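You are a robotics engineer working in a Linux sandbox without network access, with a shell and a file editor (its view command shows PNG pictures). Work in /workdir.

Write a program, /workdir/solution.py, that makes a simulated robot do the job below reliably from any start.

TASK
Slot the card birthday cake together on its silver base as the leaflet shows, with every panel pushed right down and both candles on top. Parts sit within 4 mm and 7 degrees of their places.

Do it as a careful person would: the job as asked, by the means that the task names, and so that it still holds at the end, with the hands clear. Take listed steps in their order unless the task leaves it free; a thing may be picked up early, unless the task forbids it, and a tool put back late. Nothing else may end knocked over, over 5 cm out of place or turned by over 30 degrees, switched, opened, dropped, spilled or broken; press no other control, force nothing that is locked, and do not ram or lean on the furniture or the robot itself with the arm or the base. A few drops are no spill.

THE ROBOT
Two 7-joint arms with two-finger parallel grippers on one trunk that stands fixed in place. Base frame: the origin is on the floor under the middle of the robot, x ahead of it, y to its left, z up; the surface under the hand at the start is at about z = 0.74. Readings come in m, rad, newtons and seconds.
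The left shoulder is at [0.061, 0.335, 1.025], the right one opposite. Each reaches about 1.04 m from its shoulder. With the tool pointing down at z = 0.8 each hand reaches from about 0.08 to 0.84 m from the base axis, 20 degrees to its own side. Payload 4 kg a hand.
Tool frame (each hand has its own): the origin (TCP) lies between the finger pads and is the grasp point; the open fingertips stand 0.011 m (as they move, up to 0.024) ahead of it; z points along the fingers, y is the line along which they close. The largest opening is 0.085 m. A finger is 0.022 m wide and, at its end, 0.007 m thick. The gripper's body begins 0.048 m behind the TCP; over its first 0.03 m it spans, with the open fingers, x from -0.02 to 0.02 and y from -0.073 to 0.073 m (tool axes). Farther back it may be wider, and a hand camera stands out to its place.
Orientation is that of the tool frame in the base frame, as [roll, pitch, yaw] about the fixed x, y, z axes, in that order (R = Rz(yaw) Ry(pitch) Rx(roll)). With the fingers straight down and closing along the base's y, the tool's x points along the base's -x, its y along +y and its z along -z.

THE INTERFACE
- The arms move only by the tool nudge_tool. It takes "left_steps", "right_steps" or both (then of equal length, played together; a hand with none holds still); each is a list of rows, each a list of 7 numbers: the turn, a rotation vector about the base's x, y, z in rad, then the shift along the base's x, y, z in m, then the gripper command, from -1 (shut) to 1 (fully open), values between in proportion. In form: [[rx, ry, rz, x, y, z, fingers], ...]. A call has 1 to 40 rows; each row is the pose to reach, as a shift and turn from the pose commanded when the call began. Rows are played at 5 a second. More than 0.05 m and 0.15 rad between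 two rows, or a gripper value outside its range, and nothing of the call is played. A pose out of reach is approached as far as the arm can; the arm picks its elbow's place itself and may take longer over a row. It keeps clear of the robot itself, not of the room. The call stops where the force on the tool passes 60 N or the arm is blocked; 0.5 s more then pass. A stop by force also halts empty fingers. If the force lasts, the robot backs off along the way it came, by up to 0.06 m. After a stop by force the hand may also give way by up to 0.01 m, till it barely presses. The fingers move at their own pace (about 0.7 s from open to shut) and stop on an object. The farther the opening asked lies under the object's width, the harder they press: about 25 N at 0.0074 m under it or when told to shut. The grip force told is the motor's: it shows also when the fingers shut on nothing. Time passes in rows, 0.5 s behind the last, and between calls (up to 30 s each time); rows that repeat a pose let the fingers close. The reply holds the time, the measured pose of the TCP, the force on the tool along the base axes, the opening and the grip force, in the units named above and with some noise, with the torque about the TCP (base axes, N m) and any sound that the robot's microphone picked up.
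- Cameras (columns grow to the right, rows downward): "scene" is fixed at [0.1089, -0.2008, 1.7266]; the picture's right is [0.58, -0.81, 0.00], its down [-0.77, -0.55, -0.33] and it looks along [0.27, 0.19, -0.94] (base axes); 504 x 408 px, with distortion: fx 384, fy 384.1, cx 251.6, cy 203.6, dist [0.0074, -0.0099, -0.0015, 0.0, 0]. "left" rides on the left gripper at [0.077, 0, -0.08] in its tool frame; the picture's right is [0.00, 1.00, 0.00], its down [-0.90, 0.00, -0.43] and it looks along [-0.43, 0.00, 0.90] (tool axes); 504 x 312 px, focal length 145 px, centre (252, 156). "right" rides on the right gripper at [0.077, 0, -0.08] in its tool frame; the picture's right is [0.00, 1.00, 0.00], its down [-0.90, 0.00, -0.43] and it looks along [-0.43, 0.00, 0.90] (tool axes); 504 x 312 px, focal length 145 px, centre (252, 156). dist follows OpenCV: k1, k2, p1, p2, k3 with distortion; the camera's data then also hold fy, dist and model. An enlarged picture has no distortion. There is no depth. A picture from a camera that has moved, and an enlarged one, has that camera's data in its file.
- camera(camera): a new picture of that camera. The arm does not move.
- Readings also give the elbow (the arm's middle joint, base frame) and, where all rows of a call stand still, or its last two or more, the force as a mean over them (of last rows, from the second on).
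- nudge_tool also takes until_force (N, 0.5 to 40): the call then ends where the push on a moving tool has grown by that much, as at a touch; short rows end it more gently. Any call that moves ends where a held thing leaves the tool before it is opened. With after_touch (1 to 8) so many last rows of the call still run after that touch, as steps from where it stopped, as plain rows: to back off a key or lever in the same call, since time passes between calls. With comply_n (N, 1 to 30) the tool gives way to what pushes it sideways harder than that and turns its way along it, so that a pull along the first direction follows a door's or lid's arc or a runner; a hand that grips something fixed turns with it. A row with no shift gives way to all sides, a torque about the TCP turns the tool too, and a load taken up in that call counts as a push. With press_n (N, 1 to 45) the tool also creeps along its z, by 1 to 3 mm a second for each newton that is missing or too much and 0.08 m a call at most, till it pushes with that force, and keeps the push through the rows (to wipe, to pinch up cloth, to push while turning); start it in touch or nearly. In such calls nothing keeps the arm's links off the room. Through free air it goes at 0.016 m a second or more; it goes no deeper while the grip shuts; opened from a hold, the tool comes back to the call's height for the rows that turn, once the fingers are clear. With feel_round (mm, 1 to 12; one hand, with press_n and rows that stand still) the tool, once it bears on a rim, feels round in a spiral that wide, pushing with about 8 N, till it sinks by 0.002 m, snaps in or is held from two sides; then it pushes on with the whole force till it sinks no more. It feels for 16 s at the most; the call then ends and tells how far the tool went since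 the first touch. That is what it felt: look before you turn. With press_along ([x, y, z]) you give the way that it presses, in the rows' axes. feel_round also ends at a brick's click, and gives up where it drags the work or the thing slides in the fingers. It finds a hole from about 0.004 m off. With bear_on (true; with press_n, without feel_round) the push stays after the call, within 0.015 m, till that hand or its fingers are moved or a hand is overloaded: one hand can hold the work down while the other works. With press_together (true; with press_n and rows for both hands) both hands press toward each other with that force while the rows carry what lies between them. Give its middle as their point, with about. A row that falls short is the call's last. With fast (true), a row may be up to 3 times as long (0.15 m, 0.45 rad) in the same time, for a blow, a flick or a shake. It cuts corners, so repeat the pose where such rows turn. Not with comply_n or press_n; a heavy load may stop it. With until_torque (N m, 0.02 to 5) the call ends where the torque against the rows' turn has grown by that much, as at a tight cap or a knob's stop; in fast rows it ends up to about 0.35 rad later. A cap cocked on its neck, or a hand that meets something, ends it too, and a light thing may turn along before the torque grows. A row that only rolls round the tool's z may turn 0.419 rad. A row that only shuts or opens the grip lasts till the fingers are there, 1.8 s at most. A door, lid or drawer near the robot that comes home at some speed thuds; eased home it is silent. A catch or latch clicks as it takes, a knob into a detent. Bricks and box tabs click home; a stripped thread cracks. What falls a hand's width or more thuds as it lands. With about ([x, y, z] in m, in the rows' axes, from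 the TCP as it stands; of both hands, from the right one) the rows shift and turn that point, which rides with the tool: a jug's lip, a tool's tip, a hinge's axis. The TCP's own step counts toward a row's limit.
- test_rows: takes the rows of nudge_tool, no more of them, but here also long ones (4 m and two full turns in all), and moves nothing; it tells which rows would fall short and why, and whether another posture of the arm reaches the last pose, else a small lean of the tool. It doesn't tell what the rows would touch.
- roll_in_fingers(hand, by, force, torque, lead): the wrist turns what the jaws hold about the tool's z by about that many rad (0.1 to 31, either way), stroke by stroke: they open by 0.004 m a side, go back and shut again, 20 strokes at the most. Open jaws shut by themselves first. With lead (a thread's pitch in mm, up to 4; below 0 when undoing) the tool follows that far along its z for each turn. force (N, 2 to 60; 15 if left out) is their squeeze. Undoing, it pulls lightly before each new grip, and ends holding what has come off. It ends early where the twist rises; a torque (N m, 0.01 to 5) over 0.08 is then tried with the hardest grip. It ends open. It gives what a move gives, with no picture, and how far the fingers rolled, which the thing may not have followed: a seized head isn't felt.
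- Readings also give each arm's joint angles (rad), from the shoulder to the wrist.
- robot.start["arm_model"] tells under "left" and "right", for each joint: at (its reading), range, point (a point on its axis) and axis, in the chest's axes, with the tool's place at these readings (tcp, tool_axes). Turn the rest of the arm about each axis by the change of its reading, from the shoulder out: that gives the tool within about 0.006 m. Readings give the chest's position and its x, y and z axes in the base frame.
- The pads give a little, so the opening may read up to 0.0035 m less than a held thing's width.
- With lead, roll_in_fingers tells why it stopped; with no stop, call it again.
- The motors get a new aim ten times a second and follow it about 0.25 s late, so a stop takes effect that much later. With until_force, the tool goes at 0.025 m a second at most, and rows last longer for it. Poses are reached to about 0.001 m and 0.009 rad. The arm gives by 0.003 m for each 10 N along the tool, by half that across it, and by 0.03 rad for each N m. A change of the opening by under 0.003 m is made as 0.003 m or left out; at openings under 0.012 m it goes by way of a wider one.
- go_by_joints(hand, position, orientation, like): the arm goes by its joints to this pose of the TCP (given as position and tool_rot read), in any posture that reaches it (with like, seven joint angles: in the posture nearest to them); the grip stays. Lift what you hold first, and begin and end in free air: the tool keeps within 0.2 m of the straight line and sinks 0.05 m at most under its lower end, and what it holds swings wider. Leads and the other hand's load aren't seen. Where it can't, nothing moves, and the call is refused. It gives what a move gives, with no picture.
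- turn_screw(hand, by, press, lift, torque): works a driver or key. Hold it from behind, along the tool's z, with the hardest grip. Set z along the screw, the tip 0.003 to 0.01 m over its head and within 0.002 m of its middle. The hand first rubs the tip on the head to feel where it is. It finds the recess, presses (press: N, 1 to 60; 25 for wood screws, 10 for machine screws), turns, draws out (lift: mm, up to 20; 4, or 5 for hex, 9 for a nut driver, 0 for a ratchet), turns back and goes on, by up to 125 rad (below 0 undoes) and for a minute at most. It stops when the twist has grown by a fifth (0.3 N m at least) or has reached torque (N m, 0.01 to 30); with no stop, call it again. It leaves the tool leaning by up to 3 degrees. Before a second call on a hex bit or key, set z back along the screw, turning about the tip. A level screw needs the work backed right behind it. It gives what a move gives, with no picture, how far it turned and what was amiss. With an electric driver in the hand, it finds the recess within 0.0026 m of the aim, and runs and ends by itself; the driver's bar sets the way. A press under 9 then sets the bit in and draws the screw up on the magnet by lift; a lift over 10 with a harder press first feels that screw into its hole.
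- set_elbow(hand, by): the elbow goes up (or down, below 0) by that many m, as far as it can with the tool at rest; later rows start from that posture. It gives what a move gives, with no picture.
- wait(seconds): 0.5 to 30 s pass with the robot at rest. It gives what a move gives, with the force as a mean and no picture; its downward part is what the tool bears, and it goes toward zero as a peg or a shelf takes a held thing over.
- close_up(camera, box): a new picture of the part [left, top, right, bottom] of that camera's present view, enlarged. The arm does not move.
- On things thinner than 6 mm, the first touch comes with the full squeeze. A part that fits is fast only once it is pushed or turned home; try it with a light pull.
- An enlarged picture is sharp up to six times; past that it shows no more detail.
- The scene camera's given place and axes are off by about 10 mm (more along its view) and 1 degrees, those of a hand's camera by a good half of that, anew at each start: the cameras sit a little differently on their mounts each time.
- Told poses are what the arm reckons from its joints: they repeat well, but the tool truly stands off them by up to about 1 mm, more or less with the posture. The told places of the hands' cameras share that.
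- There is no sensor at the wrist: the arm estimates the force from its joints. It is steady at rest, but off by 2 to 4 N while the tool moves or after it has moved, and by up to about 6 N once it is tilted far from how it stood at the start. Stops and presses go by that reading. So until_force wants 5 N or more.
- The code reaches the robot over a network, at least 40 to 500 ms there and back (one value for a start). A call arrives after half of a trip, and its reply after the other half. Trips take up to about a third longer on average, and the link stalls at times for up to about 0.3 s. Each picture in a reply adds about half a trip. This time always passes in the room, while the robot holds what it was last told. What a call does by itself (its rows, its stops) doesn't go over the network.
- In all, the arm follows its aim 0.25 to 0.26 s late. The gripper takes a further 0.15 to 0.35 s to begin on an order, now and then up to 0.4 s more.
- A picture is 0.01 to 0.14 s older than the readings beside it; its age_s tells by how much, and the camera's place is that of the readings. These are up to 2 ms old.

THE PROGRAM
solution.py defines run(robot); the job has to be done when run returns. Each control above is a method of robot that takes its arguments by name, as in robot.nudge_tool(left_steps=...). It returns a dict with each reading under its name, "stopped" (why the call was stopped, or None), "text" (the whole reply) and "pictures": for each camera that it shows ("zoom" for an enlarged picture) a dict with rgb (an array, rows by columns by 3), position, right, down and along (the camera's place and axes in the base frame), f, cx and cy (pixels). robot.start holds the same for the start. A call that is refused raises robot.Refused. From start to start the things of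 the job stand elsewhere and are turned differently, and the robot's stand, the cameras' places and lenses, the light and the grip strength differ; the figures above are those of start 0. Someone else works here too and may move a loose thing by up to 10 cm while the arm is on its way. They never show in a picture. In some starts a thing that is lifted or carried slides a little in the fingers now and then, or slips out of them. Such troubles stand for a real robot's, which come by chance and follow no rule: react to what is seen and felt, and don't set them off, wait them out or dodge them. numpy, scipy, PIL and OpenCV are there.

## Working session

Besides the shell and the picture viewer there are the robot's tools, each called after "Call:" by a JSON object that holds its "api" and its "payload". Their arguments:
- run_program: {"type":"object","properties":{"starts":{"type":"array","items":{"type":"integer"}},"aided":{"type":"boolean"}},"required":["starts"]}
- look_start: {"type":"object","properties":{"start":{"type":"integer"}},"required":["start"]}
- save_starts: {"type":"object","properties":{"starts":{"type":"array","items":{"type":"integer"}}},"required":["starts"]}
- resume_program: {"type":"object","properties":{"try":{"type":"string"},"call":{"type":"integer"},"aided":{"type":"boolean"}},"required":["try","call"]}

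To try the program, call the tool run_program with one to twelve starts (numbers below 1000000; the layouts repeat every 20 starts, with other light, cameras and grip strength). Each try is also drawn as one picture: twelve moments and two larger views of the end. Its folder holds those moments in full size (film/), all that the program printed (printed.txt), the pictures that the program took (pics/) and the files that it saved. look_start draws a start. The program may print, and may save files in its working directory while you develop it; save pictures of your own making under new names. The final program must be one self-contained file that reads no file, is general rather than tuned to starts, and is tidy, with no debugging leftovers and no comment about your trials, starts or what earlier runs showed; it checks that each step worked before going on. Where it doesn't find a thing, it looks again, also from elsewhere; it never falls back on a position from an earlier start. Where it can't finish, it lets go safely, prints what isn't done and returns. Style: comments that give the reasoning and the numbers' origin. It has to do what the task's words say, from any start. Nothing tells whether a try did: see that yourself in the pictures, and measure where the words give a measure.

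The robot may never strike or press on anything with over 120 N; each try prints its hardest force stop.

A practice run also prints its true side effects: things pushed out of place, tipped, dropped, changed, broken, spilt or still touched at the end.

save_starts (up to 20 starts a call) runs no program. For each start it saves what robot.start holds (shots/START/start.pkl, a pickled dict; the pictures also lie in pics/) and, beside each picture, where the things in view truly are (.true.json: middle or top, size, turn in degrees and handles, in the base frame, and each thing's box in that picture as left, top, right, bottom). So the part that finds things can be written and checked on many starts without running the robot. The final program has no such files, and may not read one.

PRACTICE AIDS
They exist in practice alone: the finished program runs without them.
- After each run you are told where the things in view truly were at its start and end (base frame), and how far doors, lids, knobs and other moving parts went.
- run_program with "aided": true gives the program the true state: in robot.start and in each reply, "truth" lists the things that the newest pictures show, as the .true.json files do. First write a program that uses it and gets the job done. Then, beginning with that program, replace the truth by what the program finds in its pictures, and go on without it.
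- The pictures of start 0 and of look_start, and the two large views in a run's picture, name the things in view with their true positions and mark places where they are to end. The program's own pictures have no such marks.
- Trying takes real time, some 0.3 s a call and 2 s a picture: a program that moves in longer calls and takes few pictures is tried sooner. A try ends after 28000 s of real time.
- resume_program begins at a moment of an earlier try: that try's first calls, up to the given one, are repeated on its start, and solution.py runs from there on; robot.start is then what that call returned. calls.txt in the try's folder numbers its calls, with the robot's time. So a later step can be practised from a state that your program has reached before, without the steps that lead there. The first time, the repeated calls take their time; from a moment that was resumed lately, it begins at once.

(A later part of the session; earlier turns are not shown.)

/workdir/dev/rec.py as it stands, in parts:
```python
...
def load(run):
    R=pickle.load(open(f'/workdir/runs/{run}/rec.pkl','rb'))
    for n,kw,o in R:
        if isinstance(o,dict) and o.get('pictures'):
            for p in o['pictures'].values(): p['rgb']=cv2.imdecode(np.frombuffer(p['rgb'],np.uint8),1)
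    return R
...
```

```bash
cd /workdir; python - <<'EOF'
import pickle,numpy as np,cv2,glob
for d in ('014_start2','014_start30'):
    R=pickle.load(open(f'runs/{d}/rec.pkl','rb'))
    t=[o['truth'] for n,k,o in R if isinstance(o,dict) and o.get('truth')][-1]
    B=[x for x in t if 'slotted' in x['name']][0]['centre']
    print(d,[(x['name'],np.round((np.array(x['centre'])-B)*1e3).tolist(),x['yaw'],x['tilt'],x['foot_top_z']) for x in t if x['tilt']>3])
ims=[]
for d,k in (('028_start105',None),('028_start110',None),('027_start28',None),('014_start2',None),('014_start30',None)):
    R=pickle.load(open(f'runs/{d}/rec.pkl','rb'))
    P=[(i,o['pictures']['zoom']) for i,(n,kw,o) in enumerate(R) if n=='close_up' and R[i-1][0]=='go_by_joints' and kw['camera']=='left']
    p=P[-2][1]; ims.append(cv2.imdecode(np.frombuffer(p['rgb'],np.uint8),1)[:,:,::-1]); print(d,P[-2][0],ims[-1].shape)
ims.append(ims[0]*0)
H=max(i.shape[0] for i in ims);W=max(i.shape[1] for i in ims)
ims=[np.pad(i,((0,H-i.shape[0]),(0,W-i.shape[1]),(0,0))) for i in ims]
cv2.imwrite('view/a.png',cv2.resize(np.vstack([np.hstack(ims[0:2]),np.hstack(ims[2:4]),np.hstack(ims[4:6])]),None,fx=1.4,fy=1.4))
EOF
```

```text
014_start2 [('medium pink card panel', [15.0, 120.0, 3.0], -137.0, 84, [0.749, 0.769])]
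014_start30 [('low pink card panel', [-95.0, 229.0, 4.0], -99.0, 90, [0.75, 0.77])]
028_start105 63 (312, 504, 3)
028_start110 183 (312, 504, 3)
027_start28 75 (312, 504, 3)
014_start2 109 (312, 504, 3)
014_start30 138 (312, 504, 3)
```

View /workdir/view/a.png

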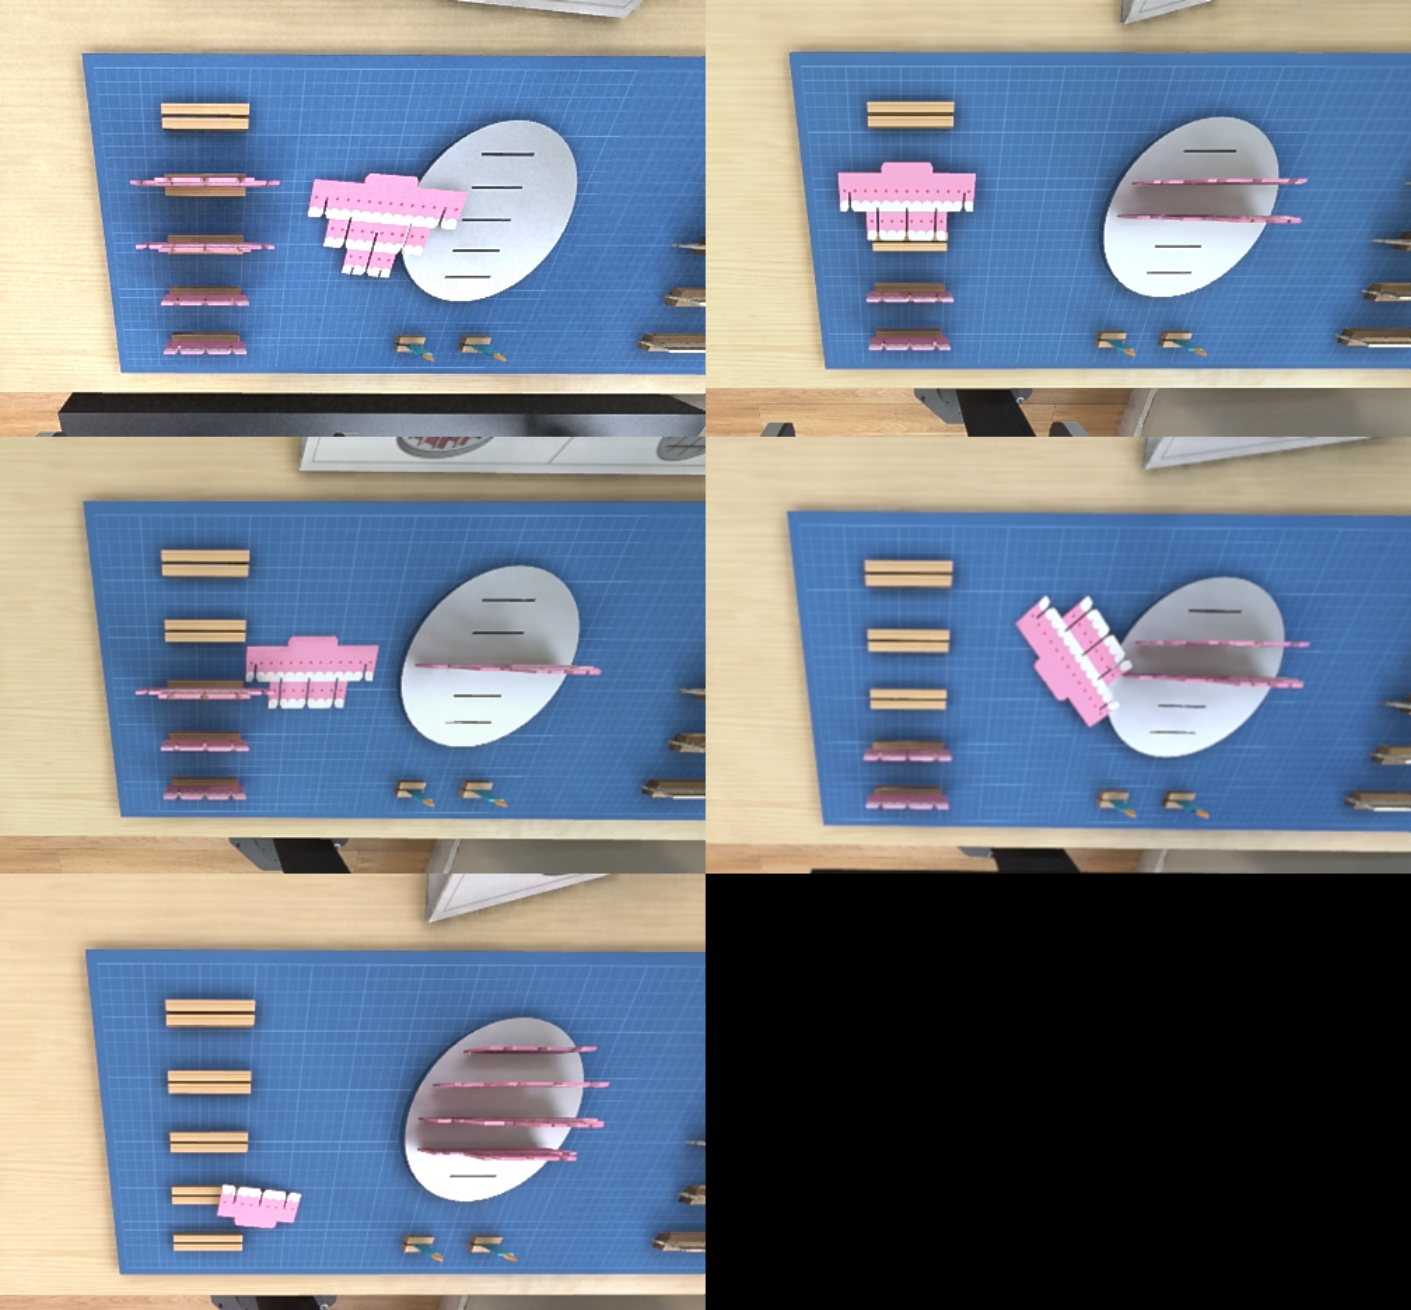

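```bash
cd /workdir && ls && cat src/a_head.py src/b_see.py
```

```text
build.sh
cases
dev
old
pics
runs
shots
solution.py
src
start0
view
"""Slot the card birthday cake together on its silver base.

The leaflet's order: the five pink panels go into the base's slots, tallest first; the five
cream panels go crosswise into the pink ones; the two candles go on the tall pink panel.

The slots leave 0.3 mm a side, far less than the cameras are mounted to, so each hand's camera
is first calibrated on the base. Then, part by part, one hand finds and takes the part, the
other hand's camera measures how it lies in the fingers, and the first hand feels it into its
place and pushes it down till the height shows that it is home.

Lengths are in m and angles in rad. Sizes of the kit were measured in close-up pictures.
"""
import itertools
from contextlib import suppress
from dataclasses import dataclass

import cv2
import numpy as np
from scipy import ndimage
from scipy.optimize import least_squares
from scipy.spatial import cKDTree
from scipy.spatial.transform import Rotation

MM = 0.001
QUARTER = np.pi / 2
X, Y, Z = np.eye(3)


class Trouble(Exception):
    """A step did not work."""


class Slipped(Trouble):
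    """The part is no longer in the fingers."""


# ---------------------------------------------------------------------------------- geometry

def length(vector):
    return np.linalg.norm(vector, axis=-1)


def turn(vector):
    return Rotation.from_rotvec(vector).as_matrix()


def turn_between(R_from, R_to):
    return Rotation.from_matrix(R_to @ R_from.T).as_rotvec()


class Pose:
    """A rigid frame: its origin p and its axes, the columns of R. Calling it maps points."""

    def __init__(self, p=(0, 0, 0), R=np.eye(3)):
        self.p, self.R = np.array(p, float), np.array(R, float)

    def __mul__(self, other):
        return Pose(self(other.p), self.R @ other.R)

    def __call__(self, points):
        return np.asarray(points) @ self.R.T + self.p

    def inverse(self):
        return Pose(-self.p @ self.R, self.R.T)

    def shifted(self, by):
        return Pose(self.p + by, self.R)

    def at_height(self, z):
        return self.shifted(Z * (z - self.p[2]))

    def varied(self, change):
        """This frame shifted by change[:3] and turned by change[3:], both in its own axes."""
        return self * Pose(change[:3], turn(change[3:]))

    @property
    def yaw(self):
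        return np.arctan2(self.R[1, 0], self.R[0, 0])


def upright(p, yaw=0.0):
    return Pose(p, turn(Z * yaw))


def nearest_yaw(yaw, wanted):
    """The parts look the same after half a turn: the equal yaw that is nearest to the wanted."""
    return yaw + np.pi * round((wanted - yaw) / np.pi)


def grid(centre, half, step):
    """A level square of points round the centre; its rows go along x, its columns along y."""
    count = round(half / step)
    ticks = np.arange(-count, count + 1) * step
    return np.asarray(centre) + ticks[:, None, None] * X + ticks[None, :, None] * Y


def corners(low, high):
    return np.array(list(itertools.product(*zip(low, high))))


# ----------------------------------------------------------------------------------- the kit
# The base's frame lies in the middle of its top, with the slots along its y. A part's frame
# has x along the card and z up; it lies in the middle of the edge that the part stands on
# (a pink panel's tab reaches below it).

TABLE = 0.74
BOARD_THICKNESS = 10 * MM
BASE_RADIUS, BASE_THICKNESS = 85 * MM, 12 * MM
SLOTS = np.array([0, 30, -30, 58, -58]) * MM      # in the leaflet's order; slits lie alike
SLOT_LENGTH, SLOT_WIDTH = 50.8 * MM, 2.6 * MM
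CARD = 2 * MM
TAB = 9 * MM
HOLDER = 12 * MM                                  # height of the blocks that the parts wait in

TIER_TOPS = np.array([34, 62, 88]) * MM
DOT_HEIGHTS = np.array([15.5, 43.5, 69.5]) * MM
DOT_RADIUS = 1.35 * MM
# Width and number of printed dots of each tier, from the bottom up.
TALL = ((148 * MM, 14), (102 * MM, 10), (50 * MM, 5))
MEDIUM = ((135.3 * MM, 13), (82.5 * MM, 8))
LOW = ((91.9 * MM, 9),)

CANDLE_WIDTH, CANDLE_HEIGHT = 16 * MM, 54 * MM
CANDLE_BODY = 41 * MM                             # the teal part, under the flame
NOTCH_OFFSET, NOTCH_SEAT = 15 * MM, 73 * MM       # where a candle's foot ends on the tall pink
NOTCH_CATCH = 7 * MM

# How far off a part may be, along the card and across it, and still find its way in (measured
# by trying: tabs and slits have slanted corners, but the base's slots have none).
PLAY = {"pink": (2 * MM, 0.6 * MM), "cream": (2.5 * MM, 1.3 * MM), "teal": (1.6 * MM, MM)}


@dataclass
class Part:
    name: str
    colour: str
    tiers: tuple
    width: float
    height: float
    tab: float
    place: Pose          # where it belongs, in the base's frame
    catch: float         # how far over that place it first meets its slot
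    release: float       # how far over that place the fingers let go
    grip_along: float    # the fingers' place along the card
    grip_depth: float    # how far the fingertips reach down from its top

    def box(self, margin):
        """Corners of a box round the part, in its own frame."""
        half = self.width / 2 + margin
        return corners([-half, -margin, -self.tab - margin], [half, margin, self.height + margin])


def leaflet():
    """The twelve parts in the order of the leaflet's steps.

    The fingers' knuckles begin 39 mm behind the tips and must stay over the next panel, which
    is up to 28 mm taller. So a panel is let go a little high, and then pushed down. A cream
    panel is held 15 mm off its middle, where the 22 mm wide fingers pass between two pink ones.
    A candle is held by its body, and let go just short of its seat: a push would bend the pink
    panel, which springs back and tips the candles.
    """
    sizes = [("tall", TALL)] + 2 * [("medium", MEDIUM)] + 2 * [("low", LOW)]
    pinks, creams = [], []
    for (size, tiers), offset in zip(sizes, SLOTS):
        width, height = tiers[0][0], TIER_TOPS[len(tiers) - 1]
        pinks.append(Part(f"{size} pink panel", "pink", tiers, width, height, TAB,
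                          upright(X * offset, QUARTER), catch=TAB, release=4 * MM,
                          grip_along=0, grip_depth=15 * MM))
        creams.append(Part(f"{size} cream panel", "cream", tiers, width, height, 0,
                           upright(Y * offset), catch=height, release=7 * MM,
                           grip_along=15 * MM, grip_depth=17 * MM))
    candles = [Part("candle", "teal", (), CANDLE_WIDTH, CANDLE_HEIGHT, 0,
                    upright([0, side * NOTCH_OFFSET, NOTCH_SEAT]), catch=NOTCH_CATCH,
                    release=1.5 * MM, grip_along=0, grip_depth=26 * MM)
               for side in (-1, 1)]
    return pinks + creams + candles


# ---------------------------------------------------------------------------------- pictures

class View:
    """A picture and the camera that took it; mount is the camera's error on its hand."""

    def __init__(self, picture, mount=Pose()):
        axes = np.array([picture[k] for k in ("right", "down", "along")], float).T
        self.told = Pose(picture["position"], Rotation.from_matrix(axes).as_matrix())
        self.camera = self.told * mount
        self.f = picture["f"]
        self.centre = np.array([picture["cx"], picture["cy"]]) - 0.5    # in pixel indices
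        self.rgb = np.asarray(picture["rgb"], np.float32)

    def project(self, points, camera=None):
        local = (camera or self.camera).inverse()(points)
        return self.centre + self.f * local[..., :2] / np.maximum(local[..., 2:], 1e-6)

    def rays(self, pixels):
        return np.insert((pixels - self.centre) / self.f, 2, 1, axis=-1)

    def onto_plane(self, pixels, point, normal):
        rays = self.rays(pixels) @ self.camera.R.T
        reach = ((point - self.camera.p) @ normal) / (rays @ normal)
        return self.camera.p + rays * reach[..., None]

    def sample(self, channel, points, outside=np.nan):
        """The channel's values where these points show."""
        u, v = np.moveaxis(self.project(points), -1, 0)
        return ndimage.map_coordinates(channel, [v, u], order=1, cval=outside)

    def ratio(self, a, b):
        """Log ratio of two colours, the same in light and shade; the 8 calms dark pixels."""
        a, b = (self.rgb[..., "rgb".index(name)] + 8 for name in (a, b))
        return np.log(a / b)

    def brightness(self):
        """Red light without the gamma, so that a blurred edge lies at half height."""
        return (self.rgb[..., 0] / 255) ** 2.2

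    def board(self):
        """1 on the blue board (blue over red: 0.7 and more), 0 on the rest (0.3 and less)."""
        return ramp(self.ratio("b", "r"), 0.4, 0.65)

    def pink(self):
        """Only the pink card has less green than both red and blue."""
        return ramp(np.minimum(self.ratio("r", "g"), self.ratio("b", "g")), 0.03, 0.13)

    def teal(self):
        """Green over the other two is 0.32 on a candle and 0.03 on the board; flames are red."""
        green = (self.ratio("g", "r") + self.ratio("g", "b")) / 2
        return ramp(green, 0.08, 0.28) * ramp(self.ratio("g", "r"), 0, 0.3)


def ramp(value, low, high):
    return np.clip((value - low) / (high - low), 0, 1)


def fit_pose(pose, misfit, freedom, noise=0.2):
    """Robust fit of misfits in mm; freedom is how far each of the six changes may go (0: not)."""
    free = np.flatnonzero(freedom)
    scale = np.asarray(freedom, float)[free]

    def varied(x):
        change = np.zeros(6)
        change[free] = x * scale
        return pose.varied(change)

    fit = least_squares(lambda x: np.r_[misfit(varied(x)), noise * x], np.zeros(len(free)),
                        loss="soft_l1", f_scale=noise)
    return varied(fit.x)


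@dataclass
class Edges:
    """Edge points of a flat thing (in its own frame) and the pixels where they were seen."""
    view: View
    points: np.ndarray
    normals: np.ndarray
    face: np.ndarray
    pixels: np.ndarray

    def misfit(self, pose, camera=None):
        """How far each edge lies from where the pose puts it, in mm."""
        camera = pose.inverse() * (camera or self.view.camera)
        rays = self.view.rays(self.pixels) @ camera.R.T
        reach = ((self.points - camera.p) @ self.face) / (rays @ self.face)
        seen = camera.p + rays * reach[:, None]
        return ((seen - self.points) * self.normals).sum(axis=1) / MM

    def agreeing(self, pose, within=0.5):
        return (abs(self.misfit(pose)) < within).sum()


def find_edges(view, channel, least, pose, outline, reach):
    """Look along each normal of the outline for the steepest fall, of at least that height."""
    points, normals, face = outline
    steps, step = np.linspace(-reach, reach, 41, retstep=True)
    profiles = view.sample(channel, pose(points[:, None] + normals[:, None] * steps[:, None]))
    blur = max(1.5, 0.4 * MM / step)              # about a pixel
    fall = ndimage.gaussian_filter1d(profiles, blur, axis=1, order=1, mode="nearest")
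    fall *= -blur * np.sqrt(2 * np.pi)            # a sharp step now reads as its height
    seen = np.isfinite(fall).all(axis=1)
    fall = np.nan_to_num(fall)
    best = fall.argmax(axis=1)
    seen &= (best > 0) & (best < len(steps) - 1) & (fall.max(axis=1) > least)
    before, peak, after = (fall[seen, best[seen] + k] for k in (-1, 0, 1))
    offset = steps[best[seen]] + step / 2 * (before - after) / (before - 2 * peak + after - 1e-9)
    pixels = view.project(pose(points[seen] + normals[seen] * offset[:, None]))
    return Edges(view, points[seen], normals[seen], face, pixels)


def fit_outline(view, channel, least, pose, outline, freedom, reaches):
    """Draw the pose onto the outline's edges, searching less widely each time."""
    for reach in reaches:
        edges = find_edges(view, channel, least, pose, outline, reach)
        if len(edges.points) >= 8:
            pose = fit_pose(pose, edges.misfit, freedom)
    return pose, edges


# -------------------------------------------------------------------------- seeing the base

BASE_BOX = corners([-0.1, -0.1, 0], [0.1, 0.1, 0])
BASE_CONTRAST = 0.04      # the shaded silver is still this much brighter than board and slots
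DISC_SCORE = 0.35         # an empty base scores about 0.9, one with panels on it 0.5


def base_outline(slots=()):
    """The rim (120 points) and these slots; normals point from the bright top into the dark."""
    angles = np.linspace(0, 2 * np.pi, 120, endpoint=False)
    normals = list(np.c_[np.cos(angles), np.sin(angles), 0 * angles])
    points = [normal * BASE_RADIUS for normal in normals]
    for x, side in itertools.product(slots, (-1, 1)):
        for y in np.linspace(-0.42, 0.42, 8) * SLOT_LENGTH:
            points.append([x + side * SLOT_WIDTH / 2, y, 0])
            normals.append(-side * X)
        points.append([x, side * SLOT_LENGTH / 2, 0])
        normals.append(-side * Y)
    return np.array(points), np.array(normals), Z


def spot_base(view, near, radius):
    """Middle of the best disc of the base's size with blue board all round it, and its score."""
    step, ring = 2 * MM, 16 * MM
    places = grid(near, radius + BASE_RADIUS + ring, step)
    board = view.sample(view.board(), places, outside=0.5)
    beyond = length(grid([0, 0, 0], BASE_RADIUS + ring, step)) - BASE_RADIUS
    outer, inner = (beyond > step) & (beyond < ring), (beyond < -step) & (beyond > -ring)
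    score = cv2.filter2D(board, -1, (outer / outer.sum() - inner / inner.sum()).astype(np.float32))
    best = np.unravel_index(score.argmax(), score.shape)
    return places[best], score[best]


def slot_yaw(view, base, slots):
    """The turn of the base, from where it is thought to be, at which its slots look darkest."""
    along = np.linspace(-0.4, 0.4, 9) * SLOT_LENGTH
    lines = (slots[:, None, None] * X + along[:, None] * Y).reshape(-1, 3)
    widened = ndimage.minimum_filter(view.brightness(), 5)
    yaws = np.radians(np.arange(-90, 90))
    light = [view.sample(widened, base(lines @ turn(Z * yaw).T), outside=1).mean() for yaw in yaws]
    return yaws[np.argmin(ndimage.gaussian_filter1d(light, 1.5, mode="wrap"))]


def empty_base_edges(view, near):
    """Rim and slots of the empty base in a picture from a camera that is not yet calibrated.

    Such a camera may be 0.02 m and 0.03 rad off, so all six changes are left free.
    """
    light = view.brightness()
    base = upright(spot_base(view, near.p, 0.03)[0], near.yaw)
    base, _ = fit_outline(view, light, BASE_CONTRAST, base, base_outline(),
                          [0.02, 0.02, 0.02, 0.01, 0.01, 0], [20 * MM, 8 * MM, 4 * MM, 2 * MM])
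    base = base.varied([0, 0, 0, 0, 0, slot_yaw(view, base, SLOTS)])
    base, edges = fit_outline(view, light, BASE_CONTRAST, base, base_outline(SLOTS),
                              [0.02, 0.02, 0.02, 0.03, 0.03, 0.03], [2.8 * MM, 1.4 * MM, 1.4 * MM])
    return upright(base.p, base.yaw), edges


def fit_mount(sightings, base):
    """The camera's mount and the level base that explain all the sightings, and the misfits."""
    def poses(x):
        return Pose().varied(x[:6]), base.varied([*x[6:9], 0, 0, x[9]])

    def misfit(x):
        mount, place = poses(x)
        return np.concatenate([edges.misfit(place, edges.view.told * mount) for edges in sightings])

    spread = np.repeat([0.01, 0.02], 3)           # how far mounts are said to be off
    fit = least_squares(lambda x: np.r_[misfit(x), 0.2 * x[:6] / spread], np.zeros(10),
                        loss="soft_l1", f_scale=0.2, x_scale=MM)
    return *poses(fit.x), misfit(fit.x)


def track_base(view, base, slots):
    """The base near its last place, by its rim and its empty slots; None if it isn't there.

    With all panels in, half of the rim's 120 points still show.
    """
    light = view.brightness()
    base, rim = fit_outline(view, light, BASE_CONTRAST, base, base_outline(),
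                            [5 * MM, 5 * MM, 0, 0, 0, 0], [5 * MM, 2 * MM])
    if rim.agreeing(base) < 35:
        return None
    if not len(slots):
        return base
    for turned in (0, slot_yaw(view, base, slots)):
        fitted, edges = fit_outline(view, light, BASE_CONTRAST, base.varied([0, 0, 0, 0, 0, turned]),
                                    base_outline(slots), [2 * MM, 2 * MM, 0, 0, 0, 0.02],
                                    [2 * MM, 1.4 * MM])
        on_slots = length(edges.points) < BASE_RADIUS - MM
        if (abs(edges.misfit(fitted)[on_slots]) < 0.5).sum() > 12 * len(slots):     # of 18 each
            return fitted
    return None
```

```bash
cd /workdir && cat src/c_parts.py src/d_hand.py
```

```text
# -------------------------------------------------------------------------- seeing the parts

def survey(view, base, part):
    """Rough poses of what may be this part on the board, the likeliest first.

    A candle is a teal patch. A panel is a long patch that is not blue, within the board's
    outline, and pink or not; its length tells its size well enough to sort by.
    """
    step = 1.5 * MM
    level = base.p + Z * (part.height / 2 - BASE_THICKNESS)
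    places = grid(level, 0.48, step)
    labels, count = ndimage.label(view.sample(view.board(), places, outside=0) > 0.5)
    if not count:
        return []
    largest = labels == 1 + np.bincount(labels.ravel())[1:].argmax()
    hull = cv2.convexHull(np.argwhere(largest.T))
    on_board = cv2.fillConvexPoly(np.zeros(labels.shape, np.uint8), hull, 1)
    on_board = ndimage.binary_erosion(on_board, iterations=4)
    # Whatever is seen through the space over the base belongs to the cake.
    sight = (view.camera.p - places) / (view.camera.p[2] - level[2])
    for height in np.linspace(0, NOTCH_SEAT + CANDLE_HEIGHT, 5):
        passes = places + sight * (base.p[2] + height - level[2])
        on_board &= length(passes[..., :2] - base.p[:2]) > BASE_RADIUS * (1 - 5 * height) + 5 * MM

    thing = view.teal() if part.colour == "teal" else 1 - view.board()
    labels, count = ndimage.label(on_board & (view.sample(thing, places, outside=0) > 0.5),
                                  np.ones((3, 3)))
    pink = view.sample(view.pink(), places, outside=0)
    found = []
    for label in 1 + np.flatnonzero(np.bincount(labels.ravel())[1:] * step ** 2 > 30 * MM ** 2):
        patch = labels == label
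        points = places[patch]
        way = np.linalg.eigh(np.cov(points.T))[1][:, -1]
        along = (points - points.mean(axis=0)) @ way
        middle = points.mean(axis=0) + way * (along.max() + along.min()) / 2
        foot = middle + Z * (part.tab - part.height / 2)
        if part.colour == "teal":
            found.append((-len(points), upright(foot, QUARTER)))
        elif np.ptp(along) > 0.6 * part.width and (pink[patch].mean() > 0.15) == (part.colour == "pink"):
            # Of two alike the farther goes first: that frees the nearer one's face to be seen.
            doubt = abs(np.ptp(along) - part.width) - 0.1 * middle[0]
            found.append((doubt, upright(foot, np.arctan2(way[1], way[0]))))
    return [pose for _, pose in sorted(found, key=lambda entry: entry[0])]


def dot_rows(part):
    """The panel's printed dots, tier by tier, less those that a slit cuts.

    Slits go half way through the height at their place: from above on pink panels, from below
    on cream ones.
    """
    widths = np.array([width for width, _ in part.tiers])
    slits = SLOTS[abs(SLOTS) < part.width / 2]
    slit_ends = np.array([TIER_TOPS[(widths > 2 * abs(x)).sum() - 1] / 2 for x in slits])
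    rows = []
    for (width, count), z in zip(part.tiers, DOT_HEIGHTS):
        cuts = z + DOT_RADIUS > slit_ends if part.colour == "pink" else z - DOT_RADIUS < slit_ends
        xs = (np.arange(count) - (count - 1) / 2) * width / count
        whole = (abs(xs[:, None] - slits[cuts]) > DOT_RADIUS + SLOT_WIDTH / 2).all(axis=1)
        rows.append(xs[whole, None] * X + z * Z)
    return rows


def find_dots(view, distance):
    """Pixels of small red blobs (by the Hessian's determinant), for dots at this distance.

    A dot answers with 0.06 even when it is blurred and seen aslant. The red over green of the
    card is about 0 or more, that of the board's grid, which has the dots' pitch, under -0.3.
    """
    sigma = max(1.0, 0.55 * DOT_RADIUS * view.f / distance)
    red, uu, vv, uv, du, dv = (ndimage.gaussian_filter(view.ratio("r", "g"), sigma, order=order)
                               for order in ((0, 0), (0, 2), (2, 0), (1, 1), (0, 1), (1, 0)))
    det = uu * vv - uv ** 2
    blob = np.sqrt(np.maximum(det, 0)) * sigma ** 2 * (uu < 0)
    peak = (blob == ndimage.maximum_filter(blob, 2 * int(sigma) + 3)) & (blob > 0.03) & (red > -0.1)
    v, u = np.nonzero(peak)
    to_summit = np.c_[(uv * dv - vv * du)[peak], (uv * du - uu * dv)[peak]] / det[peak][:, None]
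    order = np.argsort(-blob[peak])
    return (np.c_[u, v] + to_summit)[order[length(to_summit[order]) < 1.2][:200]]


def match_panel(view, part, guess, normal, freedom, plausible):
    """The panel's pose from its dots, or None. It may have moved square to the normal.

    Any two blobs that lie one pitch apart may be two neighbours in a row. The best few of the
    poses that follow are fitted. Both end dots must show, as a shift by a pitch fits the rest.
    """
    rows = dot_rows(part)
    model = np.vstack(rows)
    distance = length(guess(model.mean(axis=0)) - view.camera.p)
    pixels = find_dots(view, distance)
    trials = []
    for row in map(guess, rows):
        along, gaps = row[-1] - row[0], length(np.diff(row, axis=0))
        pitch = gaps.min()
        middles = ((row[1:] + row[:-1]) / 2)[gaps < 1.5 * pitch]
        seen = view.onto_plane(pixels, row[0], normal)
        for i, j in np.argwhere(abs(length(seen[:, None] - seen) - pitch) < 0.07 * pitch):
            way = seen[j] - seen[i]
            R = turn(normal * np.arctan2(np.cross(along, way) @ normal, along @ way))
            trials += [Pose((seen[i] + seen[j]) / 2 - R @ middle, R) * guess for middle in middles]
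    trials = list(filter(plausible, trials))
    if not trials:
        return None
    tree, pixel_mm = cKDTree(pixels), distance / view.f / MM

    def nearest(points):
        """The distance in mm from each point to the nearest blob, and that blob."""
        apart, index = tree.query(view.project(points))
        return apart * pixel_mm, pixels[index]

    doubts = nearest(np.array([pose(model) for pose in trials]))[0].clip(max=2.5).sum(axis=1)
    best, best_share = None, 0.6
    for pose in (trials[k] for k in np.argsort(doubts)[:6]):
        face = model + Y * CARD / 2 * np.sign(pose.inverse()(view.camera.p)[1])
        for limit in (2.5, 1.5, 0.8):
            apart, blobs = nearest(pose(face))
            hit = apart < limit
            pose = fit_pose(pose, lambda p: (view.project(p(face)) - blobs)[hit].ravel() * pixel_mm,
                            freedom, noise=0.1)
        hit = nearest(pose(face))[0] < 0.5
        if hit[0] and hit[len(rows[0]) - 1] and hit.mean() > best_share:
            best, best_share = pose, hit.mean()
    return best


def candle_outline(camera, low, high):
    """The silhouette of the teal body between two heights, for a camera in the candle's frame."""
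    points, normals = [], []
    for side in (-1, 1):
        for z in np.linspace(low + 2 * MM, high - 2 * MM, 14):
            points.append([side * CANDLE_WIDTH / 2, 0, z])
            normals.append(side * X)
        for x in np.linspace(5, 7, 5) * MM:       # beside the slit below and the flame above
            points.append([side * x, 0, low if low == 0 else high])
            normals.append(-Z if low == 0 else Z)
    points, normals = np.array(points), np.array(normals)
    # Where the camera sees the card's cut edge, the silhouette is that of the far face.
    edge_shows = ((camera - points) * normals).sum(axis=1) > 0
    points[:, 1] = np.where(edge_shows, -1, 1) * np.sign(camera[1]) * CARD / 2
    return points, normals, Y


def match_candle(view, guess, low, high, freedom):
    """The candle's pose from its teal body between two heights, or None.

    A coarse search over the free changes for teal inside the outline and none outside it
    starts the edge fit.
    """
    teal = view.teal()
    outline = points, normals, _ = candle_outline(guess.inverse()(view.camera.p), low, high)
    ticks = [np.linspace(-reach, reach, 15) if reach else [0] for reach in freedom]
    trials = [guess.varied(change) for change in itertools.product(*ticks)]
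    inside, outside = (view.sample(teal, np.array([pose(points + normals * by) for pose in trials]), 0)
                       for by in (-2 * MM, 2 * MM))
    pose = trials[(inside - outside).sum(axis=1).argmax()]
    pose, edges = fit_outline(view, teal, 0.3, pose, outline, freedom, [3 * MM, 2 * MM])
    return pose if edges.agreeing(pose, within=0.8) > 0.7 * len(points) else None


def match_standing(view, part, guess):
    """The pose of the part that stands upright within 0.04 m of the guess, or None."""
    if part.tiers:
        pose = match_panel(view, part, guess, Z, [3 * MM, 3 * MM, MM, 0.02, 0.01, 0.05],
                           lambda trial: length(trial.p - guess.p) < 0.04)
    else:
        places = grid(guess(Z * (HOLDER + CANDLE_BODY) / 2), 0.04, MM)
        teal = ndimage.gaussian_filter(view.sample(view.teal(), places, outside=0), 5)
        middle = Pose(places[np.unravel_index(teal.argmax(), teal.shape)], guess.R)
        pose = match_candle(view, middle.at_height(guess.p[2]), HOLDER + 4 * MM, CANDLE_BODY,
                            [6 * MM, 6 * MM, 0, 0, 0, 1.0])
    # The board's height is known better than the dots tell it.
    return pose and upright(pose(Z * part.height / 2), pose.yaw).at_height(guess.p[2])


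def match_held(view, part, guess):
    """The pose of the held part, or None. It can only have slid between the pads' faces."""
    if part.tiers:
        return match_panel(view, part, guess, guess.R[:, 1], [0.01, MM, 0.01, 0.005, 0.1, 0.005],
                           lambda trial: length(trial.p - guess.p) < 0.04
                           and length(turn_between(guess.R, trial.R)) < 0.4)
    return match_candle(view, guess, 0, CANDLE_HEIGHT - part.grip_depth - 2 * MM,
                        [12 * MM, 0, 12 * MM, 0, 0.3, 0])


# --------------------------------------------------------------------------------- the hands

SHOULDER = np.array([0.061, 0.335, 1.025])        # the left one
FINGERTIP = 24 * MM                               # shut fingertips ahead of the tool's origin
WRIST = 0.31                                      # the wrist behind it, from the arm's model
WRIST_NEAR, WRIST_FAR = 0.275, 0.69               # from the shoulder, short of the elbow's stops
WIDE, APPROACH, RELEASE, SHUT = 85 * MM, 22 * MM, 14 * MM, 0.0      # openings
ROW_SHIFT, ROW_TURN, ROWS = 0.048, 0.145, 40      # just within what nudge_tool takes


def pointing_down(p, yaw=0.0, lean=0.0):
    """A tool pose; the lean tips the fingers the way that the camera looks."""
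    return Pose(p, turn(Z * yaw) @ turn(-Y * lean) @ np.diag([-1, 1, -1]))


class Hand:
    """One arm with its gripper and camera.

    The last joint is in the middle of its range at a yaw of half a turn, so the hands work
    within about a quarter turn of that. Turning further (towards inward) swings the elbow in,
    away from the room's walls.
    """

    def __init__(self, robot, name):
        self.robot, self.name = robot, name
        self.side = 1 if name == "left" else -1
        self.neutral, self.inward = self.side * 2 * QUARTER, self.side * 3 * QUARTER
        self.shoulder = SHOULDER * [1, self.side, 1]
        self.read(robot.start)
        self.aim = self.pose                      # the pose that rows count from
        self.opening = WIDE
        self.held = None                          # the held part's frame in the tool's
        self.lens = View(robot.start["pictures"][name])
        self.camera = self.pose.inverse() * self.lens.told
        self.mount = Pose()

    def read(self, reply):
        R = Rotation.from_euler("xyz", reply[self.name + "_tool_rot"]).as_matrix()
        self.pose = Pose(reply[self.name + "_position"], R)
        self.width = reply[self.name + "_width"]

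    def reach(self, tool):
        """Distance from the shoulder to the wrist."""
        return length(tool(-Z * WRIST) - self.shoulder)

    def look(self, points=None):
        """A picture, enlarged round the points if there are any."""
        if points is None:
            picture = self.robot.camera(camera=self.name)["pictures"][self.name]
        else:
            size = np.array(self.lens.rgb.shape[1::-1])
            pixels = self.lens.project(points, self.pose * self.camera * self.mount)
            low = np.clip(pixels.min(axis=0), 0, size - 20)
            high = np.clip(pixels.max(axis=0), low + 20, size)
            box = np.r_[low, high].tolist()
            picture = self.robot.close_up(camera=self.name, box=box)["pictures"]["zoom"]
        return View(picture, self.mount)

    def play(self, poses, **options):
        """Play these poses as rows; returns why the arm stopped, if it did."""
        for first in range(0, len(poses), ROWS):
            chunk = poses[first:first + ROWS]
            rows = np.array([[*turn_between(self.aim.R, pose.R), *(pose.p - self.aim.p),
                              2 * self.opening / WIDE - 1] for pose in chunk])
            reply = self.robot.nudge_tool(**{self.name + "_steps": rows.tolist()}, **options)
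            self.read(reply)
            self.aim = self.pose if reply["stopped"] else chunk[-1]
            if self.held and self.width < CARD / 2:
                self.held = None
                raise Slipped("it slipped out of the fingers")
            if reply["stopped"]:
                return reply["stopped"]
        return None

    def way(self, targets, step):
        """Rows along straight legs through the targets, and one more to come to rest."""
        poses = [self.aim]
        for target in targets:
            start = poses[-1]
            shift, rotation = target.p - start.p, turn_between(start.R, target.R)
            count = int(max(length(shift) / step, length(rotation) / ROW_TURN)) + 1
            poses += [Pose(start.p + shift * share, turn(rotation * share) @ start.R)
                      for share in np.arange(1, count + 1) / count]
        return poses[1:] + poses[-1:]

    def arrive(self, target, stopped):
        """Check that the hand got there; short of its aim, rows count from where it is."""
        off = length(self.pose.p - target.p)
        self.aim = self.pose if stopped or off > 1.5 * MM else target
        if stopped or off > 6 * MM:
            raise Trouble(f"the {self.name} hand did not get there: {stopped or 'out of reach'}")

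    def move(self, *targets, step=ROW_SHIFT, opening=None):
        """Go through free air."""
        if opening is not None:
            self.opening = opening
        self.arrive(targets[-1], self.play(self.way(targets, step)))

    def push(self, *targets):
        """Go slowly, and stop at a push of 10 N; returns how far over the last target it ended."""
        self.play(self.way(targets, step=5 * MM), until_force=10)
        return self.pose.p[2] - targets[-1].p[2]

    def set_fingers(self, opening):
        self.opening = opening
        self.play([self.aim])

    def rise_to(self, z):
        """The pose straight above, as the first leg of a move; no lower than the hand is."""
        return self.aim.at_height(max(z, self.aim.p[2]))

    def unwind(self, p):
        """Go there by the joints, into a plain elbow-up posture.

        Rows leave the elbow to drift a little with each round trip, till a joint is at its end.
        """
        tool = pointing_down(p, self.neutral)
        bearing = np.arctan2(*(tool.p - self.shoulder)[1::-1])
        reply = self.robot.go_by_joints(
            hand=self.name, position=tool.p.tolist(),
            orientation=Rotation.from_matrix(tool.R).as_euler("xyz").tolist(),
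            like=[-self.side * bearing, 0.3, 0, 1.6, 0, 1.3, 0])
        self.read(reply)
        self.arrive(tool, reply["stopped"])
```

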